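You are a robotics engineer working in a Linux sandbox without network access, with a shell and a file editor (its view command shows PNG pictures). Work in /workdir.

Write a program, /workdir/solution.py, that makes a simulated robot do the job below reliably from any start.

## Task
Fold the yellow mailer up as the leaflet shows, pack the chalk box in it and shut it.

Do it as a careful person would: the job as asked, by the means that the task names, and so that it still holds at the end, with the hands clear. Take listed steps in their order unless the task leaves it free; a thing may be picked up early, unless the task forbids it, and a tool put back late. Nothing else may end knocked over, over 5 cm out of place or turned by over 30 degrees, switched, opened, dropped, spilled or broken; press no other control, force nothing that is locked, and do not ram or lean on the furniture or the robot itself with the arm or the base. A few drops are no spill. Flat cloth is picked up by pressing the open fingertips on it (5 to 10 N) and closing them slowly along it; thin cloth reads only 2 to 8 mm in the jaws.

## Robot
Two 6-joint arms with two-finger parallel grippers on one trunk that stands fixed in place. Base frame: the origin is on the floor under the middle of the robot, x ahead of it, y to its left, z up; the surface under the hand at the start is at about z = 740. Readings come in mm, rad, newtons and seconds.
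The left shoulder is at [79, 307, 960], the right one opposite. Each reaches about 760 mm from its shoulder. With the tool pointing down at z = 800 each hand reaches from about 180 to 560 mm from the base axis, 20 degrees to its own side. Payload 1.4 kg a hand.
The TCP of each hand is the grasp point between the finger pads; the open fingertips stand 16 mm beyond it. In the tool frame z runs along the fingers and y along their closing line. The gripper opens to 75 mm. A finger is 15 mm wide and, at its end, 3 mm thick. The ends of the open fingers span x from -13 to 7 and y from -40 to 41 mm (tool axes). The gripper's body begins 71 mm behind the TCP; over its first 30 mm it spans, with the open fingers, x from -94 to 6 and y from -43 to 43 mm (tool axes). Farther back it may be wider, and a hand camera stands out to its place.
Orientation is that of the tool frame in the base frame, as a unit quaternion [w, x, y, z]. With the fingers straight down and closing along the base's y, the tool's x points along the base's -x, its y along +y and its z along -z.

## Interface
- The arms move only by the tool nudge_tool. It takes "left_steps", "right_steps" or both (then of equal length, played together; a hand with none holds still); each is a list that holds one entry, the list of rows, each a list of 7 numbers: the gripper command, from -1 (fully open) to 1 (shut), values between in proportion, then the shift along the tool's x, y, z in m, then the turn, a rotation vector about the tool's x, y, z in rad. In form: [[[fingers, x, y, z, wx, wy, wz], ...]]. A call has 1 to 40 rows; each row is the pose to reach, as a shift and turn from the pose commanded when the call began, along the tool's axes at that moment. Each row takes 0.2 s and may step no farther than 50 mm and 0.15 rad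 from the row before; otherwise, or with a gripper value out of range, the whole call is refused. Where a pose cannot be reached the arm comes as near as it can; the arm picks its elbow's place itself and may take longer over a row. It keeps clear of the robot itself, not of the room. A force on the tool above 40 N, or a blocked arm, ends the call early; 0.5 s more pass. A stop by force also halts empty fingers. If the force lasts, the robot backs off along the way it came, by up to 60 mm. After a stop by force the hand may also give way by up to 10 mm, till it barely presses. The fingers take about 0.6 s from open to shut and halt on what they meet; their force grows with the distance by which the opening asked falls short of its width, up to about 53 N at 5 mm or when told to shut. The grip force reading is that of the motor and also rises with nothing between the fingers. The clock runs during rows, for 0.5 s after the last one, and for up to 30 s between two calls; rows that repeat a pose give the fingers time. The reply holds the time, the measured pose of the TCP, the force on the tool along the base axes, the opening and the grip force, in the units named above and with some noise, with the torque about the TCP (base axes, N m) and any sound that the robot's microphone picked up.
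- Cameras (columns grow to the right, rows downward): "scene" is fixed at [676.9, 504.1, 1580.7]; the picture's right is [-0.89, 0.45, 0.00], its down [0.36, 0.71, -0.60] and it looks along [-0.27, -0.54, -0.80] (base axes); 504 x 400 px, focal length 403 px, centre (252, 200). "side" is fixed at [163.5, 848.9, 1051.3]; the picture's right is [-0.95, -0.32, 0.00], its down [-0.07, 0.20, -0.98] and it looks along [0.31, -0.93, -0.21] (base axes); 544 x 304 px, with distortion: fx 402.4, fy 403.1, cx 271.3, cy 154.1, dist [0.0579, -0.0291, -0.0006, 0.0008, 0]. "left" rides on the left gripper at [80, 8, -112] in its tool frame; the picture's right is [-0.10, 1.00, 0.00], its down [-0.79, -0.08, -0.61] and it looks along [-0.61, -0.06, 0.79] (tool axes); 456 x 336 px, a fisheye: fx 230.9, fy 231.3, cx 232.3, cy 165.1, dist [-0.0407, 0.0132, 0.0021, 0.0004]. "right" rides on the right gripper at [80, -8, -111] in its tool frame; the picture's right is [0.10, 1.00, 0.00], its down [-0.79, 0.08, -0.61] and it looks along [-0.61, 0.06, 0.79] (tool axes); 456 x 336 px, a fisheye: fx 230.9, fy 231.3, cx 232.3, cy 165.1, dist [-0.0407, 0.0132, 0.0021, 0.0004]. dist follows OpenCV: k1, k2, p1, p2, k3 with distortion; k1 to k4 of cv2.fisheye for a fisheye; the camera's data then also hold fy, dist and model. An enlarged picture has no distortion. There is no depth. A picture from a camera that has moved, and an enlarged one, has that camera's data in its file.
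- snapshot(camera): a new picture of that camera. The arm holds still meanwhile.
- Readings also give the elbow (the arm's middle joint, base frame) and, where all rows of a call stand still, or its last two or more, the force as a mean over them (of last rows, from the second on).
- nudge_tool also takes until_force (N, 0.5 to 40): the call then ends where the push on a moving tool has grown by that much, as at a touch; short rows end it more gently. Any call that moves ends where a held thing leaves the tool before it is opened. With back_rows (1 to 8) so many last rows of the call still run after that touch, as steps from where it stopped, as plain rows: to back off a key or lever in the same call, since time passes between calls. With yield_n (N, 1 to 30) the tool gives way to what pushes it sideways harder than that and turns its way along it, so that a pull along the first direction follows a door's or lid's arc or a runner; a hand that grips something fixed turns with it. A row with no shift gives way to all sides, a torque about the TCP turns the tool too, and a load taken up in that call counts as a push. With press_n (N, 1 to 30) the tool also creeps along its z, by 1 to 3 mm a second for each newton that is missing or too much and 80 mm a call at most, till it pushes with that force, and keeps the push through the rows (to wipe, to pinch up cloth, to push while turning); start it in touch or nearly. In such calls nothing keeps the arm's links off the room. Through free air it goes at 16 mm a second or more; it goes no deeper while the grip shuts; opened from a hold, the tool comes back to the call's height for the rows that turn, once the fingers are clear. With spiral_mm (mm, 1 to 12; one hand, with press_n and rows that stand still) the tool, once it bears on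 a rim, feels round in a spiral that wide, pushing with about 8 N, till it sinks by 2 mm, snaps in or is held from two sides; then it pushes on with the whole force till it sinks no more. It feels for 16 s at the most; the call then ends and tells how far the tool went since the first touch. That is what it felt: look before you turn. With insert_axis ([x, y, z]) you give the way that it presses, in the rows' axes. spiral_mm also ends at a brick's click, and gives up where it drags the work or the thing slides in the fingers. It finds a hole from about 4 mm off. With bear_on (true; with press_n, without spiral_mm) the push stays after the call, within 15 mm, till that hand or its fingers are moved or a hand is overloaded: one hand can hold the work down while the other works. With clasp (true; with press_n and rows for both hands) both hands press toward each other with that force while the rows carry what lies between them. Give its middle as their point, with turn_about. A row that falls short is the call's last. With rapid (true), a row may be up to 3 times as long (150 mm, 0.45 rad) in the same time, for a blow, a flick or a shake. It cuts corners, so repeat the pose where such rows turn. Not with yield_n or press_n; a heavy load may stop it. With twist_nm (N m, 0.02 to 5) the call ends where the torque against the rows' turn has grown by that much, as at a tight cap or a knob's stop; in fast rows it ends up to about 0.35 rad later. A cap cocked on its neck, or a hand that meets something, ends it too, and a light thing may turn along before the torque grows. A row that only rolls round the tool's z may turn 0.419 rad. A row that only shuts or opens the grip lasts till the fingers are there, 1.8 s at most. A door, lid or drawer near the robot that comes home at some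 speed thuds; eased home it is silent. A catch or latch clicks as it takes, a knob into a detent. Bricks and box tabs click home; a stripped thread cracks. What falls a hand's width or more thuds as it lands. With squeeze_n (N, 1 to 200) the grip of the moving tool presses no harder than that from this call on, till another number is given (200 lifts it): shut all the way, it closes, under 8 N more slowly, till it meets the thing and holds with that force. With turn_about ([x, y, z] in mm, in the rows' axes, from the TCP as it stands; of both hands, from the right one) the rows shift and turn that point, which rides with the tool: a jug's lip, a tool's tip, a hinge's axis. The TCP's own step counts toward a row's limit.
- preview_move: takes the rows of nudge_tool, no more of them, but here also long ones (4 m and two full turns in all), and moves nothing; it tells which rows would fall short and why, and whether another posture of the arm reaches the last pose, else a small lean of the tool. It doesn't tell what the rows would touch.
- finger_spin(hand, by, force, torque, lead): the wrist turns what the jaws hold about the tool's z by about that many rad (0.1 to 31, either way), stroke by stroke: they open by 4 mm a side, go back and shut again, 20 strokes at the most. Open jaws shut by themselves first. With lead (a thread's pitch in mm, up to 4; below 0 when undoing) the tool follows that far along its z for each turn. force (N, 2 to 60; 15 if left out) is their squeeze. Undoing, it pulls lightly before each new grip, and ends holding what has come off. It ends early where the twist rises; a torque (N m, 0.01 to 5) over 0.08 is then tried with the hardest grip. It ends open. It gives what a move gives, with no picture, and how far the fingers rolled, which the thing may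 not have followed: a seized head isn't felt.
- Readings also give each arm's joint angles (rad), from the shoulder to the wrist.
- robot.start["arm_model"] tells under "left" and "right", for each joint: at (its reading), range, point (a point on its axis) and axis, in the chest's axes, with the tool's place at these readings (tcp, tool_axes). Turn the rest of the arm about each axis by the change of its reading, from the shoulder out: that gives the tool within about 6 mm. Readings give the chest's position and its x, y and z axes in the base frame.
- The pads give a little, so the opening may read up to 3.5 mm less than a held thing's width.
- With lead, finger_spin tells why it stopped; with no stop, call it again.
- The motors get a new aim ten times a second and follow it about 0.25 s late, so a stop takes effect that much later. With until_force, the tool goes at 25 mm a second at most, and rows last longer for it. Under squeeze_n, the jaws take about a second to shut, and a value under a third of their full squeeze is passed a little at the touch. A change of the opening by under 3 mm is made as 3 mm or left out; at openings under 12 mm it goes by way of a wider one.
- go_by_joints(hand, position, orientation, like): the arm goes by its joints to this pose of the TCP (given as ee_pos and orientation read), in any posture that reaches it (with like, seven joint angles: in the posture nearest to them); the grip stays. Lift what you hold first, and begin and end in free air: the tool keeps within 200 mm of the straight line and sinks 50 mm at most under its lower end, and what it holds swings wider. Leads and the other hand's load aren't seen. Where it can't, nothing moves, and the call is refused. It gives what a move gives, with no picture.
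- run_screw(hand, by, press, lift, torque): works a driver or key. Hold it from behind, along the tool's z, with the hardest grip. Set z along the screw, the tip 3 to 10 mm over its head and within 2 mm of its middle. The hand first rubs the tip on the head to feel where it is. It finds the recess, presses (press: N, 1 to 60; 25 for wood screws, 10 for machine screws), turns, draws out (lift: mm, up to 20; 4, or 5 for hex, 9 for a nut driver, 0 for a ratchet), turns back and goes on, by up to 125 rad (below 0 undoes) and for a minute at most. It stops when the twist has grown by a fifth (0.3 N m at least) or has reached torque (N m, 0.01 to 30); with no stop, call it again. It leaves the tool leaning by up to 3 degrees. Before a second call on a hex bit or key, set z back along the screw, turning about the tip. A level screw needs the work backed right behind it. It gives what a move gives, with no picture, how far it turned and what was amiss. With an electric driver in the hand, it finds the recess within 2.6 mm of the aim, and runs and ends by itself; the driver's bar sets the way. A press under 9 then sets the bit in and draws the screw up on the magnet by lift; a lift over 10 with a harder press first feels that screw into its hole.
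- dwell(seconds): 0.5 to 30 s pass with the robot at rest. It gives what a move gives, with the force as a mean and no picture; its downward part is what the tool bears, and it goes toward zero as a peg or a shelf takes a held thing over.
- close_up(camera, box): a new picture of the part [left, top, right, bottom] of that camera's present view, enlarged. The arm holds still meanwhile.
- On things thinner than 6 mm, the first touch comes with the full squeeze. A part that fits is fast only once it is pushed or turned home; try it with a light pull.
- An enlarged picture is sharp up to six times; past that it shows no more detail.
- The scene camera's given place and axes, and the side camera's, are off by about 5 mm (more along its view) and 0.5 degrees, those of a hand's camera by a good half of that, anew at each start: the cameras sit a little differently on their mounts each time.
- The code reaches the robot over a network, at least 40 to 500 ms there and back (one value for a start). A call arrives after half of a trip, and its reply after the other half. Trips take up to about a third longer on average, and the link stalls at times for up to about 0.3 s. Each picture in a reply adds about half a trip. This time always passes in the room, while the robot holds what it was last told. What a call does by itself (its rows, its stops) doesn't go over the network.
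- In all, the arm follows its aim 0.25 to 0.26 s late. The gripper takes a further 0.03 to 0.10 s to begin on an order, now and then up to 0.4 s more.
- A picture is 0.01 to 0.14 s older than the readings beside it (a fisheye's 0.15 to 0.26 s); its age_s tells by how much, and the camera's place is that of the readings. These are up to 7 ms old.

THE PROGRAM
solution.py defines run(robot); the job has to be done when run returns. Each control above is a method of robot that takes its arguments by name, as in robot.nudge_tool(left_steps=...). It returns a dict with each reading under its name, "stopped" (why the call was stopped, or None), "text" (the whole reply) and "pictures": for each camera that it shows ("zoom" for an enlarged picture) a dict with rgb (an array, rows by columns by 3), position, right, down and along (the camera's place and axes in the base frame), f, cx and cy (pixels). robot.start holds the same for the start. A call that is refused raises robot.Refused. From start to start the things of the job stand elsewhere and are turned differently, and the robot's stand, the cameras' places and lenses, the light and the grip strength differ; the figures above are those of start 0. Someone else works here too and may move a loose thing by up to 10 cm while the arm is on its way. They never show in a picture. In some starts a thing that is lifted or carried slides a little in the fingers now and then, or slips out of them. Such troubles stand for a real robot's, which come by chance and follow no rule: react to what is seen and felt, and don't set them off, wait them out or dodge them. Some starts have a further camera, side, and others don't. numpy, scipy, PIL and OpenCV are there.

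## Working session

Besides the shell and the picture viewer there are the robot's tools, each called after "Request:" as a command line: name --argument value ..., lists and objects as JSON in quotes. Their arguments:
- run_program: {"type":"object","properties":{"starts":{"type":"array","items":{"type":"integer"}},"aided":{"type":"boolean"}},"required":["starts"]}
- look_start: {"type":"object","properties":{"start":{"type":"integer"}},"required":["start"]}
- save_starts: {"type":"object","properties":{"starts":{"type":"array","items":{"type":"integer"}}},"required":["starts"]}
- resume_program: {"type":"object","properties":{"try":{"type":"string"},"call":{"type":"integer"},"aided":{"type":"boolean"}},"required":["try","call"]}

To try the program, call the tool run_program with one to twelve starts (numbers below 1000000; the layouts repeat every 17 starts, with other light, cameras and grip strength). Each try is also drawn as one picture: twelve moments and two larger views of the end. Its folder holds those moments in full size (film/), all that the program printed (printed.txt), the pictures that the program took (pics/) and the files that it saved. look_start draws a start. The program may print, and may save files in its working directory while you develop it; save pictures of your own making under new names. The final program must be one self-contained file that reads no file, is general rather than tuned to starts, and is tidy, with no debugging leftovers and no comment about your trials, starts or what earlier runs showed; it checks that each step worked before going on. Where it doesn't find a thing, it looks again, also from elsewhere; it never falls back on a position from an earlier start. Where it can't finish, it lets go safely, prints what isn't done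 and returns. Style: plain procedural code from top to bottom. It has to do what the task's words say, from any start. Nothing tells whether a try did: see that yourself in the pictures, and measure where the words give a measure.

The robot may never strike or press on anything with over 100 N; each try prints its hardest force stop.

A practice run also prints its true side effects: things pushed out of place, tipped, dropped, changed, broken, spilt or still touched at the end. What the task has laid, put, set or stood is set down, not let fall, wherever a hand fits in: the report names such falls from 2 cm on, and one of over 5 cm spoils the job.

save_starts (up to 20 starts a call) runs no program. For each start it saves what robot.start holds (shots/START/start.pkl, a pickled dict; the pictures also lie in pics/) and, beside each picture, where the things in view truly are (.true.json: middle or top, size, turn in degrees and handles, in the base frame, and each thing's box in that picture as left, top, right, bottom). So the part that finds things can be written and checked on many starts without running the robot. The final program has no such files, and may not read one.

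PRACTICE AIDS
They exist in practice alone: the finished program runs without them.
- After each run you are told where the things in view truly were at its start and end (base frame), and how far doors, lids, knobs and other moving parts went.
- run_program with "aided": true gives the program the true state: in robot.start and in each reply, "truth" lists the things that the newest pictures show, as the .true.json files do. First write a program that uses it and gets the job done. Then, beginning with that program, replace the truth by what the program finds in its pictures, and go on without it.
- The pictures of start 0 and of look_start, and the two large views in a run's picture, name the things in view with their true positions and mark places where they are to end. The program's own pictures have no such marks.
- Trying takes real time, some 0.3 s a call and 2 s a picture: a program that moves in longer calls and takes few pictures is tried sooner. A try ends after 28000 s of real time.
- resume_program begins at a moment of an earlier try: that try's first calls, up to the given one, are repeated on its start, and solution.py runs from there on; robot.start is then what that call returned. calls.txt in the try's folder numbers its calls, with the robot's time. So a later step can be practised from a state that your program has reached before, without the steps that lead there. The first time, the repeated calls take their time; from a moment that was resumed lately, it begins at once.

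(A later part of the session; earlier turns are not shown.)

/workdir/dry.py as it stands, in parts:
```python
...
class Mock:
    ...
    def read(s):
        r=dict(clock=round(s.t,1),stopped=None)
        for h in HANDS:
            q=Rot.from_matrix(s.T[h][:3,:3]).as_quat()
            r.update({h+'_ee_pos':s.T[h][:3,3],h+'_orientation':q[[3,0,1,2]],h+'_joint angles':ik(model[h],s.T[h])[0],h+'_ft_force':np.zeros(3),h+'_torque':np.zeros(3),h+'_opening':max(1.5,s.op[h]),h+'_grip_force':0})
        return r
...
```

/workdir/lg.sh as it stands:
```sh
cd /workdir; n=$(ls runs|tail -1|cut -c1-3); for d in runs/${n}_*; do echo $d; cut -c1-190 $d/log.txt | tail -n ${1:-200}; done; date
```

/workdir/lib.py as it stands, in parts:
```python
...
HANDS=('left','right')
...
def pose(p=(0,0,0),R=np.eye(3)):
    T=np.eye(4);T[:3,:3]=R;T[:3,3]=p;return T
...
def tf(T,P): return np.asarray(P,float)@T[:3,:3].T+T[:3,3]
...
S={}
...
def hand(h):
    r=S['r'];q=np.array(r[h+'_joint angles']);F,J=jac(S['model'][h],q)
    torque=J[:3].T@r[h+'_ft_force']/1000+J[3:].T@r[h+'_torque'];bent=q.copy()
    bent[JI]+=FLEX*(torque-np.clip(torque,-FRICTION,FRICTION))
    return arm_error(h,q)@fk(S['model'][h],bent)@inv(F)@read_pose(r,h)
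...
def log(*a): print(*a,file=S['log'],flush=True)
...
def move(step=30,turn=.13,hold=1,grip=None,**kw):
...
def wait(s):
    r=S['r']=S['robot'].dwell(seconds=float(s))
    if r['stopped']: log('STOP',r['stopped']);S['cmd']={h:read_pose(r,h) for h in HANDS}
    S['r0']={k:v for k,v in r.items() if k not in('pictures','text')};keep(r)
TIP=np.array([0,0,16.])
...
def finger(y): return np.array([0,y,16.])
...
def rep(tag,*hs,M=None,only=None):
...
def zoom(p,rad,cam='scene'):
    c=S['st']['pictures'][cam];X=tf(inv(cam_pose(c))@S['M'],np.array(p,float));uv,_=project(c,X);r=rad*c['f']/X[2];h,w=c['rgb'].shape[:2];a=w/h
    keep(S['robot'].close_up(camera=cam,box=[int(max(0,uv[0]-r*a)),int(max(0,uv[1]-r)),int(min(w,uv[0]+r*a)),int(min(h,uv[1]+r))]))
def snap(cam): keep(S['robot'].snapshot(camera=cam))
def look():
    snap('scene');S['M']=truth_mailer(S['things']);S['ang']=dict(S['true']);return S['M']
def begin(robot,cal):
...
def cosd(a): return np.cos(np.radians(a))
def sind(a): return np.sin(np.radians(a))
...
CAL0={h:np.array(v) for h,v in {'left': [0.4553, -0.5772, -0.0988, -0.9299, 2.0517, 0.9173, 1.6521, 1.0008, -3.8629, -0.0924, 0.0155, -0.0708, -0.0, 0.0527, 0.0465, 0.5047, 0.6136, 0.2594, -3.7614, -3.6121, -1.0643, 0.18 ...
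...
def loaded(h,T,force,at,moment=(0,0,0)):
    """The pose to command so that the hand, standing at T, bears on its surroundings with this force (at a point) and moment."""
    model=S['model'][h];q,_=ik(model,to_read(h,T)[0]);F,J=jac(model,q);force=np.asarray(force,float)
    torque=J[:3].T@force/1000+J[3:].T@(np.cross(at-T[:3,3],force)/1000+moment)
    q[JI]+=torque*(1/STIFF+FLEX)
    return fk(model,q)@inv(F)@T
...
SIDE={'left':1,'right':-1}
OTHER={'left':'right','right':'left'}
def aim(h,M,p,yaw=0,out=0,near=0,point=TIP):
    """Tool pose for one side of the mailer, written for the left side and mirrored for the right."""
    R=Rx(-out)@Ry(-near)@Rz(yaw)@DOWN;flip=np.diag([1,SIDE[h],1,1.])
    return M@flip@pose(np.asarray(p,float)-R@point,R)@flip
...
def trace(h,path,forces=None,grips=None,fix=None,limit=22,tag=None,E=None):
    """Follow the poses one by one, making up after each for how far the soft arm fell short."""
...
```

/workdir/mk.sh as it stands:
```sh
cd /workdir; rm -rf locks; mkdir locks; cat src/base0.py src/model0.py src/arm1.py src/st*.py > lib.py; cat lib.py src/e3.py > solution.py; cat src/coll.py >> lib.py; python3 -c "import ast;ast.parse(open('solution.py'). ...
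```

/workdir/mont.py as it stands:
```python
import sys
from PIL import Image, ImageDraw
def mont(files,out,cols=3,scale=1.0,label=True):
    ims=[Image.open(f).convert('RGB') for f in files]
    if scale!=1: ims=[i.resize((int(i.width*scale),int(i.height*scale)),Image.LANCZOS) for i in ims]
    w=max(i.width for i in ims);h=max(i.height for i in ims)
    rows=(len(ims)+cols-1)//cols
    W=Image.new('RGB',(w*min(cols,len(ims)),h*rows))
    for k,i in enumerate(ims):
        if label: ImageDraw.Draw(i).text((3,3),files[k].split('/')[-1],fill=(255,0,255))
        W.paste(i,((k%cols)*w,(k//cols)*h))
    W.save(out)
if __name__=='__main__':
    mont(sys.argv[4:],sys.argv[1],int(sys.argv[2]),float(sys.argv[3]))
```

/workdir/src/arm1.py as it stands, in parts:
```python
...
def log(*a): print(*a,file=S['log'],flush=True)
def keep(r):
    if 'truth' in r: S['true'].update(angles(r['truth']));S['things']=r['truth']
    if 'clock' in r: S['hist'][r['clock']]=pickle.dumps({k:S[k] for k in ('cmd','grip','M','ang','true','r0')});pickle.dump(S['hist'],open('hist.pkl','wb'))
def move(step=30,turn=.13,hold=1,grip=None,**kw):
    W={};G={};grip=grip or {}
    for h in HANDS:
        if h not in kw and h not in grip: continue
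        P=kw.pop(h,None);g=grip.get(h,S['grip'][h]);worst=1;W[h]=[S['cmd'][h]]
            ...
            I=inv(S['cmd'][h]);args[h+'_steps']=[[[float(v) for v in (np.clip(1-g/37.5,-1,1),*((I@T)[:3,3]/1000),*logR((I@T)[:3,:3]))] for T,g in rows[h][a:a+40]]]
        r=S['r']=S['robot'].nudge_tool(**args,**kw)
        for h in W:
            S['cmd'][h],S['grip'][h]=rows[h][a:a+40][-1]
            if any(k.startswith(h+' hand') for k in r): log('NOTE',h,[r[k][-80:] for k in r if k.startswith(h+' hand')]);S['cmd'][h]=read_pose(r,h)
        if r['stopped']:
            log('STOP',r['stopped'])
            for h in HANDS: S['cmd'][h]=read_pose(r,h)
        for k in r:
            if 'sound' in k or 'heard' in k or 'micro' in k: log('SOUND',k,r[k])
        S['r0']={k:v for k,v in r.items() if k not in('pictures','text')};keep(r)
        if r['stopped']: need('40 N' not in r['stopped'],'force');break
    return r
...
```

```bash
cd /workdir && sh lg.sh
```

```text
runs/041_start0
resumed /workdir/runs/038_start0/hist.pkl
484.3 over e[ 3.  -2.9 -2.6] fix[ 2. -2. -2.] | R[-18.  -86.2  58.5] p-29 F[ 2 -2  2] my0.0 op35.6 g0 | rbe=95 rfe=97 riw=35 row=91 rwt=6
485.6 over e[ 2.4 -3.1 -5.5] fix[ 4. -4. -6.] | R[-17.4 -85.4  53. ] p-28 F[ 1 -2  3] my0.1 op35.6 g1 | rbe=97 rfe=99 riw=43 rwt=9
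486.8 over e[ 0.9 -3.5 -7.8] fix[  4.  -7. -11.] | R[-15.9 -85.   48.4] p-28 F[-2 -1  3] my-0.0 op35.9 g1 | rbe=100 rfe=102 riw=52 rwt=12
488.1 over e[-0.6 -2.9 -5.1] fix[  4.  -9. -15.] | R[-14.4 -85.6  40.7] p-28 F[-1 -1  4] my0.0 op35.9 g1 | rbe=98 rfe=100 riw=78 rwt=14
490.1 ridge | L[-16.8  52.5   5.1] p-25 F[ 0  1 24] my-0.2 op0.0 g37 | R[-13.3 -93.3  34.5] p-29 F[1 0 8] my-0.0 op36.2 g4 | rbe=89 rfe=91 riw=111 row=88
495.9 sweep e[ 0.4 -1.6 -0.2] fix[ 0. -1. -0.] | L[ -5.4 -53.5  42.8] p-32 F[1 1 0] my0.0 op0.0 g37 | riw=112
497.1 sweep e[ 1.2 -0.7 -0.9] fix[ 1. -2. -1.] | L[ -6.2 -60.9  31.9] p-32 F[-5  3  4] my0.1 op0.0 g38 | riw=121 rwt=9
498.3 sweep e[ 0.4 -1.  -1. ] fix[ 1. -2. -1.] | L[ -5.4 -70.6  23.2] p-32 F[-3  3  3] my-0.0 op0.0 g37 | riw=130 row=90 rwt=17 | M[-0.  -0.4] 0 t4
499.6 sweep e[-1.7 -0.5 -0.5] fix[ 0. -3. -2.] | L[ -3.3 -80.3  18.7] p-32 F[1 1 1] my0.0 op0.0 g37 | bw=80 riw=128 rwt=25 | M[ 5.8 -9.1] -3 t0
500.6 sweep e[-3.  -4.8  3.4] fix[-2. -6.  1.] | L[ -2.  -82.5  13.6] p-32 F[-3  4 -1] my-0.1 op0.0 g37 | rwt=30 | M[ 5.8 -9.1] -3 t1
502.9 press 16 | L[ -2.4 -85.2  14.6] p-33 F[0 2 2] my-0.0 op0.0 g37 | R[ -13.3 -103.9   15.9] p-28 F[1 2 8] my-0.0 op35.9 g2 | rfe=89 riw=98 row=89 rwt=55 | M[  5.7 -17.3] -3 t23
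505.2 press 24 | L[ -1.8 -86.1  16. ] p-33 F[-1  2  2] my0.0 op0.0 g37 | R[ -15.2 -103.5   16.5] p-28 F[ 0  1 22] my-0.2 op35.1 g0 | bw=82 riw=100 | M[  5.8 -18.1] -3 t23
507.3 press 30 | L[ -2.  -86.5  16.4] p-33 F[-2  1  2] my0.1 op0.0 g38 | R[ -16.2 -103.4   14.3] p-28 F[ 1  2 26] my-0.2 op34.8 g0 |  | M[  5.8 -18.1] -3 t23
508.9 press 34 | L[ -1.8 -86.8  16.5] p-33 F[-1  2  0] my-0.0 op0.0 g38 | R[ -15.8 -103.1   14.2] p-28 F[ 2  3 30] my-0.2 op34.6 g0 |  | M[  5.8 -18.9] -4 t23
510.0 more e[-2.9 -2.2  0.4] fix[-4. -8.  1.] | L[ -2.1 -89.1  16.4] p-33 F[0 3 1] my0.0 op0.0 g38 | riw=102 rwt=54 | M[  5.8 -19.1] -3 t23
515.8 waited | L[ -2.4 -89.9  16.6] p-33 F[-1  3  1] my0.1 op0.0 g38 | R[ -16.2 -103.2   14. ] p-28 F[ 2  2 30] my-0.1 op34.0 g0 | riw=104 rwt=52 | M[  5.8 -19.9] -4 t23
521.7 eased | L[ -4.6 -92.3  16.8] p-32 F[-1  2  1] my0.0 op0.0 g37 | R[ -15.8 -101.5   26.1] p-27 F[ 0 -2 -1] my0.0 op35.6 g0 | riw=106 rwt=37 | M[ -3.8 -17.5] 1 t16
525.8 free | L[12.4  0.1 37.3] p-28 F[ 0 -1 -2] my-0.0 op0.0 g37 | R[ -9.6 -88.7  37. ] p-33 F[ 1  1 -1] my0.0 op35.9 g1 | lbe=47 lfe=70 riw=105 rwt=34 | M[0. 0.] 0 t16
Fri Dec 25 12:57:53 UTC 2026
```

```bash
cd /workdir && cat > src/e3.py <<'E'
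def run(robot):
    begin(robot,CAL0);look()
    try: job()
    except StopIteration: pass
def job(h='right'):
    M=S['M'];a=OTHER[h];inward=M[:3,:3]@[0,-SIDE[h],0];down=np.array([0,0,-1.])
    G=lambda v,z,out,near=15,op=36:aim(h,M,[-15,v,z],0,out,near,finger(op/2))
    T=G(97.5,17.5,60);ridge=tf(M,[-15,93*SIDE[h],56])
    def press(N,side=2): move(**{h:loaded(h,T,inward*side+down*N,ridge)},step=8)
    move(**{h:[G(97.5,40,62),G(97.5,25,60)]},grip={h:36},step=8,hold=0)
    press(6,1);snap('scene');rep('ridge',*HANDS)
    press(14,3);snap('scene');rep('ridge',*HANDS)
    A=lambda v,z,out=42:aim(a,M,[-5,v,z],0,out,25)
    arc=lambda b:A(-91.3+40*cosd(b)+4*sind(b),55-40*sind(b)+4*cosd(b))
    move(**{a:[pose([0,0,6])@hand(a),A(20,45,30),A(-48,56)]},step=15);snap('scene');rep('over',*HANDS)
    f2=trace(a,[arc(b) for b in (30,50)],tag='sweep',limit=16)
    press(22,6);snap('scene');rep('ridge',*HANDS)
    f2=trace(a,[arc(b) for b in (68,82,90)],fix=f2,tag='sweep',limit=16)
    for N in (28,34):
        press(N,N/4);snap('scene');rep(f'press {N}',*HANDS)
    trace(a,[arc(96)],fix=f2,tag='more',limit=25);wait(5);snap('scene');rep('waited',*HANDS);zoom([0,-90,30],70);snap(a)
    press(0,0);snap('scene');rep('eased',*HANDS)
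    move(**{a:A(-40,40)},step=10);move(**{h:pose(-inward*30+[0,0,15])@hand(h)},step=10);look();rep('free',*HANDS)
E
sh mk.sh
```

```text
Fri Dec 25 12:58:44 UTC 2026
```

Request:
resume_program --try "runs/038_start0" --call 292 --aided true

```text
start 0: the program ran to its end; ended at 523 s after 35 calls; force stops 0; side effects: present right inner is still touched; picture: runs/042_start0/film.png
truly, at the start (base frame, mm): yellow mailer middle [360.0, -37.0, 741.0], turned -73.0 degrees; chalk box middle [449.0, -312.0, 752.0], turned -96.0 degrees; yellow mailer inside top [363.0, -36.0, 742.0], turned -73.0 degrees; yellow mailer right front ear middle [318.0, -173.0, 741.0], turned to -0.0 degrees (shut 90.0, open 0.0); bed knob middle [284.0, 565.0, 753.0], turned 90.0 degrees; yellow mailer right inner wall middle [413.0, -207.0, 741.0], turned to 0.0 degrees (shut 90.0, open 0.0); yellow mailer right wall top middle [404.0, -180.0, 741.0], turned to 0.0 degrees (shut 90.0, open 0.0); yellow mailer right outer wall middle [396.0, -153.0, 741.0], turned to 0.0 degrees (shut 90.0, open 0.0); bed knob middle [324.0, 615.0, 753.0], turned 90.0 degrees; yellow mailer front wall middle [282.0, -61.0, 741.0], turned to 0.0 degrees (shut 90.0, open 0.0); tennis ball middle [537.0, 387.0, 773.0], turned 82.0 degrees; yellow mailer right back ear middle [471.0, -125.0, 741.0], turned to 0.0 degrees (shut 90.0, open 0.0); crown board middle [474.0, 575.0, 744.0], turned -89.0 degrees; shelf divider middle [314.0, 690.0, 767.0], turned -85.0 degrees; yellow mailer back wall middle [438.0, -12.0, 741.0], turned to -0.0 degrees (shut 90.0, open 0.0); yellow mailer left inner wall middle [307.0, 133.0, 741.0], turned to 0.0 degrees (shut 90.0, open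 0.0)
truly, at the end (base frame, mm): yellow mailer middle [420.0, -16.0, 741.0], turned -89.0 degrees; chalk box middle [450.0, -290.0, 752.0], turned -96.0 degrees; yellow mailer right wall top middle [422.0, -134.0, 790.0], turned to 44.4 degrees (shut 90.0, open 0.0); yellow mailer right front ear middle [387.0, -111.0, 768.0], turned to 87.8 degrees (shut 90.0, open 0.0); yellow mailer right outer wall middle [422.0, -123.0, 764.0], turned to 63.7 degrees (shut 90.0, open 0.0); yellow mailer right inner wall middle [422.0, -108.0, 794.0], turned to 68.2 degrees (shut 90.0, open 0.0); yellow mailer front wall middle [360.0, -17.0, 766.0], turned to 83.0 degrees (shut 90.0, open 0.0); yellow mailer back wall middle [479.0, -15.0, 767.0], turned to 82.8 degrees (shut 90.0, open 0.0); yellow mailer lid middle [489.0, -14.0, 847.0], turned to 0.2 degrees (shut 90.0, open 0.0); yellow mailer left front ear middle [383.0, 76.0, 768.0], turned to 91.0 degrees (shut 90.0, open 0.0); yellow mailer right lid wing middle [491.0, -121.0, 849.0], turned to 0.2 degrees (shut 90.0, open 0.0); yellow mailer left back ear middle [452.0, 79.0, 768.0], turned to 87.7 degrees (shut 90.0, open 0.0); yellow mailer left outer wall middle [417.0, 106.0, 741.0], turned to 0.3 degrees (shut 90.0, open 0.0); yellow mailer left lid wing middle [487.0, 92.0, 849.0], turned to 0.3 degrees (shut 90.0, open 0.0); yellow mailer tuck flap middle [490.0, -14.0, 924.0], turned to 20.1 degrees (shut 90.0, open 0.0); yellow mailer left wall top middle [416.0, 134.0, 741.0], turned to 0.1 degrees (shut 90.0, open 0.0)
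truly, parts that move: yellow mailer right front ear turns from 90 (shut) to 0 (open) degrees: -0 at the start, -0 to 95.3 on the way, 87.8 at the end; yellow mailer right inner wall turns from 90 (shut) to 0 (open) degrees: 0 at the start, 0 to 122.3 on the way, 68.2 at the end; yellow mailer right wall top turns from 90 (shut) to 0 (open) degrees: 0 at the start, 0 to 76.9 on the way, 44.4 at the end; yellow mailer right outer wall turns from 90 (shut) to 0 (open) degrees: 0 at the start, 0 to 91.2 on the way, 63.7 at the end; yellow mailer front wall turns from 90 (shut) to 0 (open) degrees: 0 at the start, 0 to 83.2 on the way, 83 at the end; yellow mailer right back ear turns from 90 (shut) to 0 (open) degrees: 0 at the start, 0 to 94.3 on the way, 89.4 at the end; yellow mailer back wall turns from 90 (shut) to 0 (open) degrees: -0 at the start, -0 to 83.2 on the way, 82.8 at the end; yellow mailer left inner wall turns from 90 (shut) to 0 (open) degrees: 0 at the start, 0 to 25.1 on the way, 25.1 at the end
```

```bash
cd /workdir && sh lg.sh
```

```text
runs/042_start0
resumed /workdir/runs/038_start0/hist.pkl
486.4 ridge | L[-16.9  52.4   5.1] p-25 F[ 0  1 24] my-0.2 op0.0 g37 | R[-16.7 -87.4  34.1] p-28 F[-3  0  9] my-0.1 op37.0 g3 | rbe=91 riw=106 row=91 rwt=13
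488.5 ridge | L[-16.9  52.2   5.2] p-25 F[ 0  0 24] my-0.2 op0.0 g37 | R[-16.5 -85.6  33.4] p-28 F[ 0  0 14] my-0.0 op37.5 g6 | rbe=93 rfe=94
493.2 over | L[ -4.4 -47.2  57.3] p-32 F[-2  1  0] my-0.0 op0.0 g37 | R[-17.2 -85.4  33.6] p-28 F[-1  0 14] my-0.0 op37.5 g6 | rbe=94 rfe=95
494.6 sweep e[ 0.6 -1.3 -1. ] fix[ 0. -1. -1.] | L[ -5.6 -53.4  39.5] p-32 F[-1  0  1] my0.0 op0.0 g38 | 
495.9 sweep e[ 0.1  0.4 -1.3] fix[ 1. -1. -2.] | L[ -5.1 -62.9  28.2] p-33 F[-1  1  2] my0.0 op0.0 g37 | rbe=92 rfe=92 riw=122
497.9 ridge | L[ -5.1 -62.8  28.3] p-33 F[-1  1  1] my0.0 op0.0 g37 | R[-19.  -83.8  30.1] p-27 F[ 0 -3 21] my-0.1 op38.3 g10 | rbe=89 rfe=90 riw=92 row=89 rwt=55
499.2 sweep e[ 0.2 -1.  -0.6] fix[ 1. -1. -2.] | L[ -5.2 -71.6  20. ] p-32 F[-2  4  2] my-0.0 op0.0 g38 | riw=96 rwt=58
500.4 sweep e[-5.8 -6.6  3.4] fix[-3. -6.  0.] | L[  0.8 -75.2  12.6] p-33 F[-1  3  2] my-0.1 op0.0 g37 | bw=81 riw=102
501.7 sweep e[-2.1 -7.3  4.2] fix[ -5. -11.   3.] | L[ -2.9 -80.   10.8] p-32 F[-1  3  1] my-0.0 op0.0 g38 | riw=108 rwt=60 | M[0. 0.] 0 t2
503.6 press 28 | L[ -4.7 -81.8  10.1] p-32 F[-2  3  1] my-0.0 op0.0 g37 | R[-19.5 -83.9  26.9] p-27 F[ 1 -3 25] my-0.2 op38.9 g13 | bw=82 riw=105 rwt=65
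505.4 press 34 | L[ -5.5 -84.3  10.4] p-32 F[0 2 0] my0.0 op0.0 g37 | R[-21.  -82.4  25.6] p-27 F[ 0 -3 34] my-0.2 op39.4 g15 | fw=83 riw=99 rwt=74
506.7 more e[ 2.4 -6.4  5.4] fix[ -3. -16.   7.] | L[ -7.4 -85.1   9.4] p-31 F[-3  7  2] my-0.1 op0.0 g38 | bw=83 riw=97 rwt=77
512.5 waited | L[ -7.5 -84.9   9.1] p-31 F[-4  7  3] my-0.1 op0.0 g37 | R[-20.5 -82.7  24.9] p-27 F[ 2 -2 32] my-0.1 op39.4 g15 | 
518.2 eased | L[ -9.4 -95.5  15.4] p-32 F[-2  3  3] my-0.0 op0.0 g37 | R[-17.8 -91.7  26.1] p-27 F[ 0 -1 -1] my-0.0 op35.6 g1 | low=-1 riw=113 row=90 rwt=66 | M[ 3.4 -8.3] -2 t17
522.3 free | L[ -3.4 -22.6  37.3] p-32 F[ 1 -1 -2] my0.0 op0.0 g37 | R[ -18.3 -102.5   38.8] p-27 F[ 1  2 -1] my0.0 op35.6 g0 | low=0 rfe=88 riw=68 row=64 rwt=44
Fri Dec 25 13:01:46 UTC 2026
```

```bash
cd /workdir && ls runs/042_start0/pics | grep png | tail -6; f=$(ls runs/042_start0/pics/*zoom.png|tail -1); g=$(ls runs/042_start0/pics/*left.png|tail -1); python3 mont.py pics/m.png 2 1.6 $f $g
```

```text
367_scene.png
369_scene.png
370_zoom.png
371_left.png
373_scene.png
376_scene.png
```

View /workdir/pics/m.png

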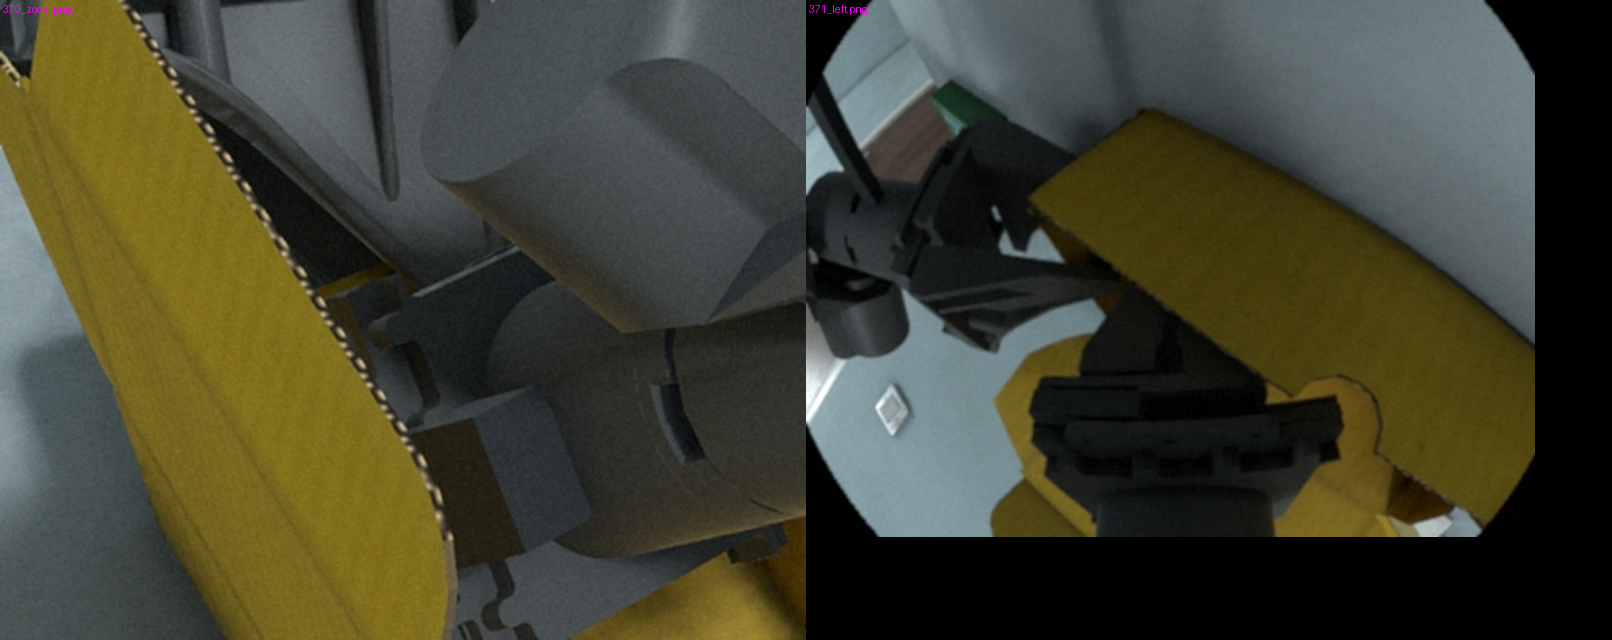

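```bash
cd /workdir && grep -E " 512\.[0-9] s" runs/042_start0/calls.txt; cat > src/e3.py <<'E'
def run(robot):
    begin(robot,CAL0);look()
    try: job()
    except StopIteration: pass
def job(h='right'):
    M=S['M'];a=OTHER[h];inward=M[:3,:3]@[0,-SIDE[h],0];down=np.array([0,0,-1.])
    A=lambda v,z,out=42:aim(a,M,[-5,v,z],0,out,25)
    T=A(-88,13)
    for N in (8,11,14,18):
        move(**{a:loaded(a,T,-inward*N,tf(T,TIP))},step=8);snap('scene');rep(f'push {N}',*HANDS);log({k:v for k,v in S['true'].items() if k[:7] in('right i','right o','right w')},[l for l in S['r']['text'].split('\n') if not l.startswith(('left','right','chest','clock'))])
    move(**{a:T},step=10);snap('scene');rep('eased',*HANDS)
    move(**{h:hand(h)},step=10);snap('scene');rep('eased',*HANDS)
    move(**{a:A(-40,40)},step=10);move(**{h:pose(-inward*30+[0,0,15])@hand(h)},step=10);look();rep('free',*HANDS)
E
sh mk.sh
```

```text
319 512.5 s dwell
320 512.6 s snapshot
321 512.8 s close_up
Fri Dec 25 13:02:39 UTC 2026
```

Request:
resume_program --try "runs/042_start0" --call 319 --aided true

```text
start 0: the program ran to its end; ended at 532 s after 16 calls; force stops 0; side effects: present right side is still touched; present right inner is still touched; present lid is still touched; picture: runs/043_start0/film.png
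truly, at the start (base frame, mm): yellow mailer middle [360.0, -37.0, 741.0], turned -73.0 degrees; chalk box middle [449.0, -312.0, 752.0], turned -96.0 degrees; yellow mailer inside top [363.0, -36.0, 742.0], turned -73.0 degrees; yellow mailer right front ear middle [318.0, -173.0, 741.0], turned to -0.0 degrees (shut 90.0, open 0.0); bed knob middle [284.0, 565.0, 753.0], turned 90.0 degrees; yellow mailer right inner wall middle [413.0, -207.0, 741.0], turned to 0.0 degrees (shut 90.0, open 0.0); yellow mailer right wall top middle [404.0, -180.0, 741.0], turned to 0.0 degrees (shut 90.0, open 0.0); yellow mailer right outer wall middle [396.0, -153.0, 741.0], turned to 0.0 degrees (shut 90.0, open 0.0); bed knob middle [324.0, 615.0, 753.0], turned 90.0 degrees; yellow mailer front wall middle [282.0, -61.0, 741.0], turned to 0.0 degrees (shut 90.0, open 0.0); tennis ball middle [537.0, 387.0, 773.0], turned 82.0 degrees; yellow mailer right back ear middle [471.0, -125.0, 741.0], turned to 0.0 degrees (shut 90.0, open 0.0); crown board middle [474.0, 575.0, 744.0], turned -89.0 degrees; shelf divider middle [314.0, 690.0, 767.0], turned -85.0 degrees; yellow mailer back wall middle [438.0, -12.0, 741.0], turned to -0.0 degrees (shut 90.0, open 0.0); yellow mailer left inner wall middle [307.0, 133.0, 741.0], turned to 0.0 degrees (shut 90.0, open 0.0)
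truly, at the end (base frame, mm): yellow mailer middle [408.0, -23.0, 767.0], turned -85.0 degrees; chalk box middle [450.0, -290.0, 752.0], turned -96.0 degrees; yellow mailer right front ear middle [384.0, -124.0, 776.0], turned to 89.0 degrees (shut 90.0, open 0.0); yellow mailer right outer wall middle [419.0, -123.0, 771.0], turned to 86.7 degrees (shut 90.0, open 0.0); yellow mailer right wall top middle [421.0, -128.0, 798.0], turned to 52.9 degrees (shut 90.0, open 0.0); yellow mailer right inner wall middle [418.0, -105.0, 786.0], turned to 84.1 degrees (shut 90.0, open 0.0); yellow mailer front wall middle [352.0, -34.0, 797.0], turned to 83.1 degrees (shut 90.0, open 0.0); yellow mailer back wall middle [469.0, -22.0, 787.0], turned to 83.0 degrees (shut 90.0, open 0.0); yellow mailer right back ear middle [453.0, -116.0, 770.0], turned to 88.9 degrees (shut 90.0, open 0.0); yellow mailer left front ear middle [368.0, 60.0, 817.0], turned to 85.5 degrees (shut 90.0, open 0.0); yellow mailer left back ear middle [437.0, 71.0, 812.0], turned to 77.5 degrees (shut 90.0, open 0.0); yellow mailer lid middle [487.0, -38.0, 864.0], turned to 0.2 degrees (shut 90.0, open 0.0); yellow mailer right lid wing middle [497.0, -142.0, 843.0], turned to 0.2 degrees (shut 90.0, open 0.0); yellow mailer left outer wall middle [398.0, 96.0, 793.0], turned to -1.1 degrees (shut 90.0, open 0.0); yellow mailer left wall top middle [395.0, 123.0, 799.0], turned to 0.1 degrees (shut 90.0, open 0.0); yellow mailer left lid wing middle [479.0, 65.0, 890.0], turned to 0.3 degrees (shut 90.0, open 0.0)
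truly, parts that move: yellow mailer right front ear turns from 90 (shut) to 0 (open) degrees: -0 at the start, -0 to 95.3 on the way, 89 at the end; yellow mailer right inner wall turns from 90 (shut) to 0 (open) degrees: 0 at the start, 0 to 122.3 on the way, 84.1 at the end; yellow mailer right wall top turns from 90 (shut) to 0 (open) degrees: 0 at the start, 0 to 76.9 on the way, 52.9 at the end; yellow mailer right outer wall turns from 90 (shut) to 0 (open) degrees: 0 at the start, 0 to 91.2 on the way, 86.7 at the end; yellow mailer front wall turns from 90 (shut) to 0 (open) degrees: 0 at the start, 0 to 83.3 on the way, 83.1 at the end; yellow mailer right back ear turns from 90 (shut) to 0 (open) degrees: 0 at the start, 0 to 94.3 on the way, 88.9 at the end; yellow mailer back wall turns from 90 (shut) to 0 (open) degrees: -0 at the start, -0 to 83.2 on the way, 83 at the end; yellow mailer left inner wall turns from 90 (shut) to 0 (open) degrees: 0 at the start, 0 to 25.1 on the way, 25.1 at the end
```

```bash
cd /workdir && cut -c1-260 runs/043_start0/log.txt
```

```text
resumed /workdir/runs/042_start0/hist.pkl
514.8 push 8 | L[ -7.2 -84.6   9.3] p-31 F[ 0  8 -1] my0.0 op0.0 g37 | R[-20.6 -82.3  25.1] p-27 F[ 1 -2 32] my-0.2 op39.4 g15 | 
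{'right inner wall': 97.3, 'right wall top': 76.9, 'right outer wall': 89.3} []
516.5 push 11 | L[ -7.3 -85.1   9.5] p-32 F[ 0 11 -1] my-0.0 op0.0 g37 | R[-20.5 -82.4  25.1] p-27 F[ 1 -3 32] my-0.2 op39.4 g16 | 
{'right inner wall': 97.3, 'right wall top': 76.9, 'right outer wall': 89.3} []
518.1 push 14 | L[ -8.4 -85.    8.4] p-31 F[-1 13 -1] my-0.1 op0.0 g37 | R[-20.5 -82.5  25.3] p-27 F[ 1 -3 33] my-0.2 op39.4 g16 | 
{'right inner wall': 97.3, 'right wall top': 76.9, 'right outer wall': 89.3} []
520.0 push 18 | L[ -9.5 -85.    7.9] p-31 F[-1 16 -2] my0.0 op0.0 g37 | R[-21.3 -82.9  25. ] p-27 F[ 1 -3 32] my-0.2 op38.9 g14 |  | M[ 0.8 -0. ] -0 t2
{'right inner wall': 97.4, 'right wall top': 76.9, 'right outer wall': 89.3} []
523.4 eased | L[ -4.6 -85.   12.3] p-32 F[ 2 -2 -2] my-0.1 op0.0 g37 | R[-21.  -83.1  24.3] p-27 F[ 2 -2 31] my-0.1 op39.2 g15 |  | M[ 0.8 -0.2] -0 t2
527.7 eased | L[ -4.9 -85.6  12.5] p-32 F[-1  1  0] my-0.1 op0.0 g37 | R[-24.2 -84.6  20.4] p-26 F[-1 -1  2] my0.0 op35.6 g0 | low=-1 riw=105 rwt=68 | M[ 7.9 -6.8] -7 t18
531.6 free | L[  7.5 -15.9  37.5] p-29 F[ 1 -2 -1] my-0.0 op0.0 g38 | R[-18.4 -88.7  31.5] p-31 F[1 1 0] my0.0 op35.6 g1 | lbe=78 lfe=86 riw=84 row=87 rwt=53 | M[0. 0.] 0 t14
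```

```bash
cd /workdir && grep -E " 501\.[0-9] s" runs/042_start0/calls.txt; python3 - <<'E'
import re
s=open('/workdir/src/arm1.py').read()
s=s.replace("""        for k in r:
            if 'sound' in k or 'heard' in k or 'micro' in k: log('SOUND',k,r[k])
""","")
s=s.replace("def keep(r):\n","def keep(r):\n    for k in r:\n        if not k.startswith(('left','right','chest','clock','text','stopped','truth','pictures')): log('KEY',k,r[k])\n    for l in r.get('text','').split('\\n'):\n        if any(w in l.lower() for w in ('click','sound','thud','heard')): log('TEXT',l)\n")
open('/workdir/src/arm1.py','w').write(s)
E
cat > src/e3.py <<'E'
def run(robot):
    begin(robot,CAL0);look()
    try: job()
    except StopIteration: pass
def job(h='right'):
    M=S['M'];a=OTHER[h];inward=M[:3,:3]@[0,-SIDE[h],0];down=np.array([0,0,-1.])
    G=lambda v,z,out,near=15,op=36:aim(h,M,[-15,v,z],0,out,near,finger(op/2))
    T=G(97.5,17.5,60);ridge=tf(M,[-15,93*SIDE[h],56])
    def say(t):
        snap('scene');rep(t,*HANDS);log([S['true'][h+k] for k in (' outer wall',' wall top',' inner wall')])
    def press(N,side=2): move(**{h:loaded(h,T,inward*side+down*N,ridge)},step=8);say(f'press {N}')
    A=lambda v,z,out=42:aim(a,M,[-5,v,z],0,out,25)
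    U=A(-88,14)
    def push(N): move(**{a:loaded(a,U,-inward*N,tf(U,TIP))},step=8);say(f'push {N}')
    push(6);push(10);press(28,8);press(35,9);wait(8);say('wait');push(3)
    for N in (24,14,6): press(N,N/4+1)
    move(**{a:A(-60,25)},step=10);say('A off');move(**{h:[G(97.5,30,60),G(130,40,60)]},step=10);look();say('free')
E
sh mk.sh
```

```text
311 501.7 s nudge_tool
312 501.8 s snapshot
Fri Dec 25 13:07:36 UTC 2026
```

Request:
resume_program --try "runs/042_start0" --call 311 --aided true

```text
start 0: the program ran to its end; ended at 533 s after 24 calls; force stops 0; side effects: present right side is still touched; present right inner is still touched; picture: runs/044_start0/film.png
truly, at the start (base frame, mm): yellow mailer middle [360.0, -37.0, 741.0], turned -73.0 degrees; chalk box middle [449.0, -312.0, 752.0], turned -96.0 degrees; yellow mailer inside top [363.0, -36.0, 742.0], turned -73.0 degrees; yellow mailer right front ear middle [318.0, -173.0, 741.0], turned to -0.0 degrees (shut 90.0, open 0.0); bed knob middle [284.0, 565.0, 753.0], turned 90.0 degrees; yellow mailer right inner wall middle [413.0, -207.0, 741.0], turned to 0.0 degrees (shut 90.0, open 0.0); yellow mailer right wall top middle [404.0, -180.0, 741.0], turned to 0.0 degrees (shut 90.0, open 0.0); yellow mailer right outer wall middle [396.0, -153.0, 741.0], turned to 0.0 degrees (shut 90.0, open 0.0); bed knob middle [324.0, 615.0, 753.0], turned 90.0 degrees; yellow mailer front wall middle [282.0, -61.0, 741.0], turned to 0.0 degrees (shut 90.0, open 0.0); tennis ball middle [537.0, 387.0, 773.0], turned 82.0 degrees; yellow mailer right back ear middle [471.0, -125.0, 741.0], turned to 0.0 degrees (shut 90.0, open 0.0); crown board middle [474.0, 575.0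, 744.0], turned -89.0 degrees; shelf divider middle [314.0, 690.0, 767.0], turned -85.0 degrees; yellow mailer back wall middle [438.0, -12.0, 741.0], turned to -0.0 degrees (shut 90.0, open 0.0); yellow mailer left inner wall middle [307.0, 133.0, 741.0], turned to 0.0 degrees (shut 90.0, open 0.0)
truly, at the end (base frame, mm): yellow mailer middle [400.0, -11.0, 746.0], turned -80.0 degrees; chalk box middle [450.0, -290.0, 752.0], turned -96.0 degrees; yellow mailer right wall top middle [426.0, -132.0, 792.0], turned to 35.1 degrees (shut 90.0, open 0.0); yellow mailer right inner wall middle [423.0, -108.0, 803.0], turned to 68.4 degrees (shut 90.0, open 0.0); yellow mailer right front ear middle [385.0, -110.0, 776.0], turned to 88.3 degrees (shut 90.0, open 0.0); yellow mailer right outer wall middle [421.0, -119.0, 768.0], turned to 57.6 degrees (shut 90.0, open 0.0); yellow mailer right back ear middle [454.0, -98.0, 771.0], turned to 87.0 degrees (shut 90.0, open 0.0); yellow mailer back wall middle [462.0, 0.0, 766.0], turned to 80.6 degrees (shut 90.0, open 0.0); yellow mailer front wall middle [344.0, -21.0, 777.0], turned to 82.7 degrees (shut 90.0, open 0.0); yellow mailer lid middle [482.0, 3.0, 844.0], turned to -0.4 degrees (shut 90.0, open 0.0); yellow mailer right lid wing middle [501.0, -102.0, 846.0], turned to 0.2 degrees (shut 90.0, open 0.0); yellow mailer left back ear middle [421.0, 88.0, 771.0], turned to 87.6 degrees (shut 90.0, open 0.0); yellow mailer left front ear middle [352.0, 76.0, 776.0], turned to 87.5 degrees (shut 90.0, open 0.0); yellow mailer left outer wall middle [379.0, 109.0, 746.0], turned to 0.7 degrees (shut 90.0, open 0.0); yellow mailer tuck flap middle [493.0, 5.0, 920.0], turned to 20.1 degrees (shut 90.0, open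 0.0); yellow mailer left lid wing middle [464.0, 108.0, 847.0], turned to 0.3 degrees (shut 90.0, open 0.0)
truly, parts that move: yellow mailer right front ear turns from 90 (shut) to 0 (open) degrees: -0 at the start, -0 to 95.3 on the way, 88.3 at the end; yellow mailer right inner wall turns from 90 (shut) to 0 (open) degrees: 0 at the start, 0 to 122.3 on the way, 68.4 at the end; yellow mailer right wall top turns from 90 (shut) to 0 (open) degrees: 0 at the start, 0 to 65 on the way, 35.1 at the end; yellow mailer right outer wall turns from 90 (shut) to 0 (open) degrees: 0 at the start, 0 to 91.2 on the way, 57.6 at the end; yellow mailer front wall turns from 90 (shut) to 0 (open) degrees: 0 at the start, 0 to 82.8 on the way, 82.7 at the end; yellow mailer right back ear turns from 90 (shut) to 0 (open) degrees: 0 at the start, 0 to 94.3 on the way, 87 at the end; yellow mailer back wall turns from 90 (shut) to 0 (open) degrees: -0 at the start, -0 to 82.8 on the way, 80.6 at the end; yellow mailer left inner wall turns from 90 (shut) to 0 (open) degrees: 0 at the start, 0 to 25.1 on the way, 25.1 at the end
```

```bash
cd /workdir && cut -c1-200 runs/044_start0/log.txt
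```

```text
resumed /workdir/runs/042_start0/hist.pkl
KEY taken 
KEY taken 
503.8 push 6 | L[ -6.7 -88.2  14.9] p-32 F[-2  6 -1] my0.0 op0.0 g37 | R[-19.3 -84.6  28.3] p-27 F[ 0 -4 20] my-0.1 op38.1 g10 | riw=113 rwt=65 | M[0. 0.] 0 t3
[89.9, 65.0, 113.0]
KEY taken 
505.6 push 10 | L[ -9.1 -94.5  17.4] p-32 F[ 0  6 -1] my0.0 op0.0 g37 | R[-19.9 -89.9  17.1] p-27 F[ 1 -3 17] my-0.1 op35.1 g0 | bw=83 fw=83 low=-1 riw=108 rwt=63 | M[  4.8 -11.7] -4 t19
[89.4, 63.3, 107.9]
KEY taken 
507.5 press 28 | L[ -8.4 -94.4  17.4] p-32 F[ 1  6 -2] my0.1 op0.0 g37 | R[-20.6 -89.4  17.4] p-26 F[ 2 -5 24] my-0.1 op35.1 g0 |  | M[  4.8 -11.7] -4 t19
[89.4, 63.2, 108.0]
KEY taken 
509.6 press 35 | L[ -8.6 -93.5  16.2] p-32 F[ 1  6 -3] my0.0 op0.0 g37 | R[-22.2 -88.8  14.7] p-26 F[ 3 -4 30] my-0.2 op34.8 g0 |  | M[  5.2 -12.1] -4 t19
[89.4, 63.0, 108.0]
KEY taken 
518.4 wait | L[ -8.5 -93.8  16.2] p-32 F[ 1  7 -3] my0.0 op0.0 g37 | R[-22.1 -88.9  14.5] p-26 F[ 3 -5 30] my-0.1 op34.8 g0 |  | M[  5.6 -12.1] -4 t19
[89.4, 63.0, 108.1]
KEY taken 
520.6 push 3 | L[ -7.1 -93.8  16.8] p-32 F[ 0  2 -1] my-0.0 op0.0 g37 | R[-22.7 -88.6  14.7] p-26 F[ 2 -3 31] my-0.1 op34.6 g0 |  | M[  5.6 -12.1] -4 t20
[89.4, 62.9, 108.2]
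KEY taken 
523.3 press 24 | L[ -7.  -94.   17.2] p-32 F[-1  1  0] my0.0 op0.0 g37 | R[-20.8 -90.1  16.6] p-26 F[ 1 -3 21] my0.0 op34.8 g0 |  | M[  7.5 -13. ] -5 t19
[89.4, 62.5, 108.3]
KEY taken 
525.8 press 14 | L[ -6.1 -94.1  17.6] p-32 F[1 2 0] my0.0 op0.0 g38 | R[-17.4 -90.9  16.9] p-27 F[ 1 -2 11] my-0.0 op35.6 g0 | riw=109 rwt=62 | M[  8.5 -12.8] -6 t18
[89.4, 61.7, 109.0]
KEY taken 
527.8 press 6 | L[ -6.5 -94.4  17.8] p-32 F[0 1 0] my-0.0 op0.0 g37 | R[-18.1 -91.5  16.7] p-27 F[2 1 0] my-0.1 op36.2 g0 |  | M[  8.7 -12.8] -6 t18
[89.4, 61.7, 109.3]
KEY taken 
530.4 A off | L[ -3.  -62.7  26.6] p-33 F[ 1 -1 -1] my-0.1 op0.0 g37 | R[-20.1 -91.5  16.6] p-27 F[ 0 -1  2] my-0.1 op35.6 g1 | lfe=88 riw=97 row=88 rwt=49 | M[  4.6 -11.3] -4 t17
[87.9, 48.8, 96.9]
KEY taken 
KEY taken 
533.0 free | L[ 10.2 -51.7  26.6] p-26 F[ 1 -1  0] my-0.1 op0.0 g37 | R[ -12.7 -107.7   49.5] p-38 F[ 2  0 -4] my-0.1 op35.4 g0 | bw=81 low=1 rbe=87 rfe=88 riw=68 row=58 rwt=35 | M[0. 0.] -0 t5
[57.6, 35.1, 68.4]
```

```bash
cd /workdir && grep -E " 503\.[0-9] s" runs/044_start0/calls.txt; sed -i "s/'truth','pictures'))/'truth','pictures','taken'))/" src/arm1.py; sed -i 's/    push(6);push(10);press(28,8);press(35,9);wait(8);say(.wait.);push(3)/    push(4);press(27,8);press(32,9);press(37,9.5);wait(8);say("wait");push(7);push(3)/' src/e3.py; sh mk.sh
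```

```text
313 503.8 s nudge_tool
314 503.9 s snapshot
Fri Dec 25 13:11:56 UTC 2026
```

Request:
resume_program --try "runs/044_start0" --call 313 --aided true

```text
start 0: the program ran to its end; ended at 536 s after 26 calls; force stops 0; side effects: none; picture: runs/045_start0/film.png
truly, at the start (base frame, mm): yellow mailer middle [360.0, -37.0, 741.0], turned -73.0 degrees; chalk box middle [449.0, -312.0, 752.0], turned -96.0 degrees; yellow mailer inside top [363.0, -36.0, 742.0], turned -73.0 degrees; yellow mailer right front ear middle [318.0, -173.0, 741.0], turned to -0.0 degrees (shut 90.0, open 0.0); bed knob middle [284.0, 565.0, 753.0], turned 90.0 degrees; yellow mailer right inner wall middle [413.0, -207.0, 741.0], turned to 0.0 degrees (shut 90.0, open 0.0); yellow mailer right wall top middle [404.0, -180.0, 741.0], turned to 0.0 degrees (shut 90.0, open 0.0); yellow mailer right outer wall middle [396.0, -153.0, 741.0], turned to 0.0 degrees (shut 90.0, open 0.0); bed knob middle [324.0, 615.0, 753.0], turned 90.0 degrees; yellow mailer front wall middle [282.0, -61.0, 741.0], turned to 0.0 degrees (shut 90.0, open 0.0); tennis ball middle [537.0, 387.0, 773.0], turned 82.0 degrees; yellow mailer right back ear middle [471.0, -125.0, 741.0], turned to 0.0 degrees (shut 90.0, open 0.0); crown board middle [474.0, 575.0, 744.0], turned -89.0 degrees; shelf divider middle [314.0, 690.0, 767.0], turned -85.0 degrees; yellow mailer back wall middle [438.0, -12.0, 741.0], turned to -0.0 degrees (shut 90.0, open 0.0); yellow mailer left inner wall middle [307.0, 133.0, 741.0], turned to 0.0 degrees (shut 90.0, open 0.0)
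truly, at the end (base frame, mm): yellow mailer middle [422.0, 0.0, 741.0], turned -92.0 degrees; chalk box middle [450.0, -290.0, 752.0], turned -96.0 degrees; yellow mailer inside top [426.0, 0.0, 742.0], turned -92.0 degrees; yellow mailer right inner wall middle [418.0, -91.0, 767.0], turned to 83.1 degrees (shut 90.0, open 0.0); yellow mailer right wall top middle [418.0, -94.0, 793.0], turned to 96.8 degrees (shut 90.0, open 0.0); yellow mailer right outer wall middle [418.0, -96.0, 767.0], turned to 89.5 degrees (shut 90.0, open 0.0); yellow mailer right front ear middle [385.0, -93.0, 767.0], turned to 89.5 degrees (shut 90.0, open 0.0); yellow mailer front wall middle [365.0, 2.0, 767.0], turned to 86.8 degrees (shut 90.0, open 0.0); yellow mailer back wall middle [479.0, -3.0, 767.0], turned to 86.8 degrees (shut 90.0, open 0.0); yellow mailer right lid wing middle [480.0, -110.0, 850.0], turned to -0.3 degrees (shut 90.0, open 0.0); yellow mailer lid middle [484.0, -3.0, 848.0], turned to -0.5 degrees (shut 90.0, open 0.0); yellow mailer left front ear middle [393.0, 95.0, 767.0], turned to 88.5 degrees (shut 90.0, open 0.0); yellow mailer left back ear middle [459.0, 93.0, 767.0], turned to 87.8 degrees (shut 90.0, open 0.0); yellow mailer tuck flap middle [481.0, -3.0, 924.0], turned to 20.1 degrees (shut 90.0, open 0.0); yellow mailer left outer wall middle [427.0, 122.0, 741.0], turned to 0.0 degrees (shut 90.0, open 0.0); yellow mailer left lid wing middle [489.0, 104.0, 850.0], turned to 0.3 degrees (shut 90.0, open 0.0)
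truly, parts that move: yellow mailer right front ear turns from 90 (shut) to 0 (open) degrees: -0 at the start, -0 to 90.1 on the way, 89.5 at the end; yellow mailer right inner wall turns from 90 (shut) to 0 (open) degrees: 0 at the start, 0 to 113.1 on the way, 83.1 at the end; yellow mailer right wall top turns from 90 (shut) to 0 (open) degrees: 0 at the start, 0 to 98 on the way, 96.8 at the end; yellow mailer right outer wall turns from 90 (shut) to 0 (open) degrees: 0 at the start, 0 to 89.9 on the way, 89.5 at the end; yellow mailer front wall turns from 90 (shut) to 0 (open) degrees: 0 at the start, 0 to 86.8 on the way, 86.8 at the end; yellow mailer right back ear turns from 90 (shut) to 0 (open) degrees: 0 at the start, 0 to 0 on the way, 0 at the end; yellow mailer back wall turns from 90 (shut) to 0 (open) degrees: -0 at the start, -0 to 86.8 on the way, 86.8 at the end; yellow mailer left inner wall turns from 90 (shut) to 0 (open) degrees: 0 at the start, 0 to 0 on the way, 0 at the end
```

```bash
cd /workdir && cut -c1-200 runs/045_start0/log.txt
```

```text
resumed /workdir/runs/044_start0/hist.pkl
505.2 push 4 | L[ -5.4 -90.4  17.2] p-32 F[-1  4  0] my0.0 op0.0 g38 | R[-18.5 -84.6  28.3] p-28 F[ 2 -3 20] my-0.1 op38.1 g9 | riw=111 rwt=69 | M[0. 0.] 0 t3
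[89.9, 68.6, 111.3]
507.1 press 27 | L[ -4.9 -91.   17.8] p-33 F[0 3 0] my-0.0 op0.0 g38 | R[-19.6 -83.8  27.6] p-27 F[ 1 -3 24] my-0.1 op38.6 g11 | bw=83 fw=83 riw=100 rwt=80 | M[0. 0.] 0 t2
[89.6, 80.2, 100.2]
KEY heard click, click
TEXT heard: click, click
508.9 press 32 | L[ -5.6 -91.   17.6] p-32 F[-1  2 -1] my-0.1 op0.0 g37 | R[-20.5 -83.8  23.3] p-27 F[ 2 -3 28] my-0.3 op38.9 g13 | riw=92 rwt=89 | M[-0.  -0.2] 0 t3
[89.5, 89.0, 91.5]
510.8 press 37 | L[ -6.1 -90.3  16.6] p-32 F[-1  3 -2] my-0.1 op0.0 g37 | R[-21.2 -83.   23.7] p-27 F[ 1 -2 34] my-0.1 op39.2 g14 | bw=84 fw=84 riw=88 rwt=93 | M[-0.  -0.2] 0 t3
[89.5, 92.7, 87.8]
519.6 wait | L[ -6.1 -90.9  17.1] p-32 F[-1  2  0] my-0.0 op0.0 g37 | R[-20.2 -83.3  23.2] p-27 F[ 3 -3 34] my-0.2 op39.2 g15 | bw=86 fw=86 riw=82 rwt=98 | M[-0.  -0.4] 0 t3
[89.5, 98.0, 82.4]
521.3 push 7 | L[ -6.8 -91.3  16.9] p-32 F[-1  6  0] my-0.1 op0.0 g36 | R[-21.2 -83.3  23.1] p-27 F[ 0 -3 35] my-0.2 op39.2 g14 |  | M[-0.  -0.4] 0 t3
[89.5, 98.0, 82.4]
523.1 push 3 | L[ -6.2 -91.2  17.1] p-32 F[-2  3  1] my-0.0 op0.0 g37 | R[-21.  -83.2  23.4] p-27 F[ 1 -2 34] my-0.2 op39.2 g14 |  | M[-0.  -0.4] 0 t3
[89.5, 98.0, 82.4]
526.0 press 24 | L[ -6.  -91.   16.9] p-32 F[0 4 0] my0.0 op0.0 g38 | R[-19.1 -84.2  25.8] p-28 F[ 0 -3 23] my-0.2 op38.3 g10 |  | M[-0.  -0.4] 0 t3
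[89.5, 98.0, 82.4]
528.4 press 14 | L[ -6.2 -91.7  17.4] p-32 F[-1  3  1] my-0.0 op0.0 g37 | R[-16.6 -86.1  25.7] p-28 F[ 0 -1 13] my-0.1 op37.5 g6 |  | M[-0.  -0.6] 0 t5
[89.5, 98.0, 82.4]
531.0 press 6 | L[ -7.1 -95.5  19.3] p-32 F[-1  2  0] my-0.1 op0.0 g37 | R[-23.4 -91.5  16.8] p-26 F[-1 -1  2] my-0.1 op36.5 g1 | low=-1 | M[  3.8 -11.9] -6 t16
[89.5, 97.0, 83.3]
533.0 A off | L[ -4.6 -59.7  22.9] p-32 F[ 4 -2 -4] my-0.0 op0.0 g37 | R[-24.  -91.1  17.4] p-26 F[-2  0  3] my-0.0 op36.5 g1 |  | M[  2.8 -11.1] -5 t16
[89.5, 97.0, 83.3]
535.7 free | L[ -0.7 -59.2  25.3] p-35 F[ 0 -1 -1] my-0.1 op0.0 g37 | R[ -11.2 -119.4   51.7] p-23 F[-1  1  0] my-0.0 op35.9 g0 | lfe=88 low=0 rwt=97
[89.5, 96.8, 83.1]
```

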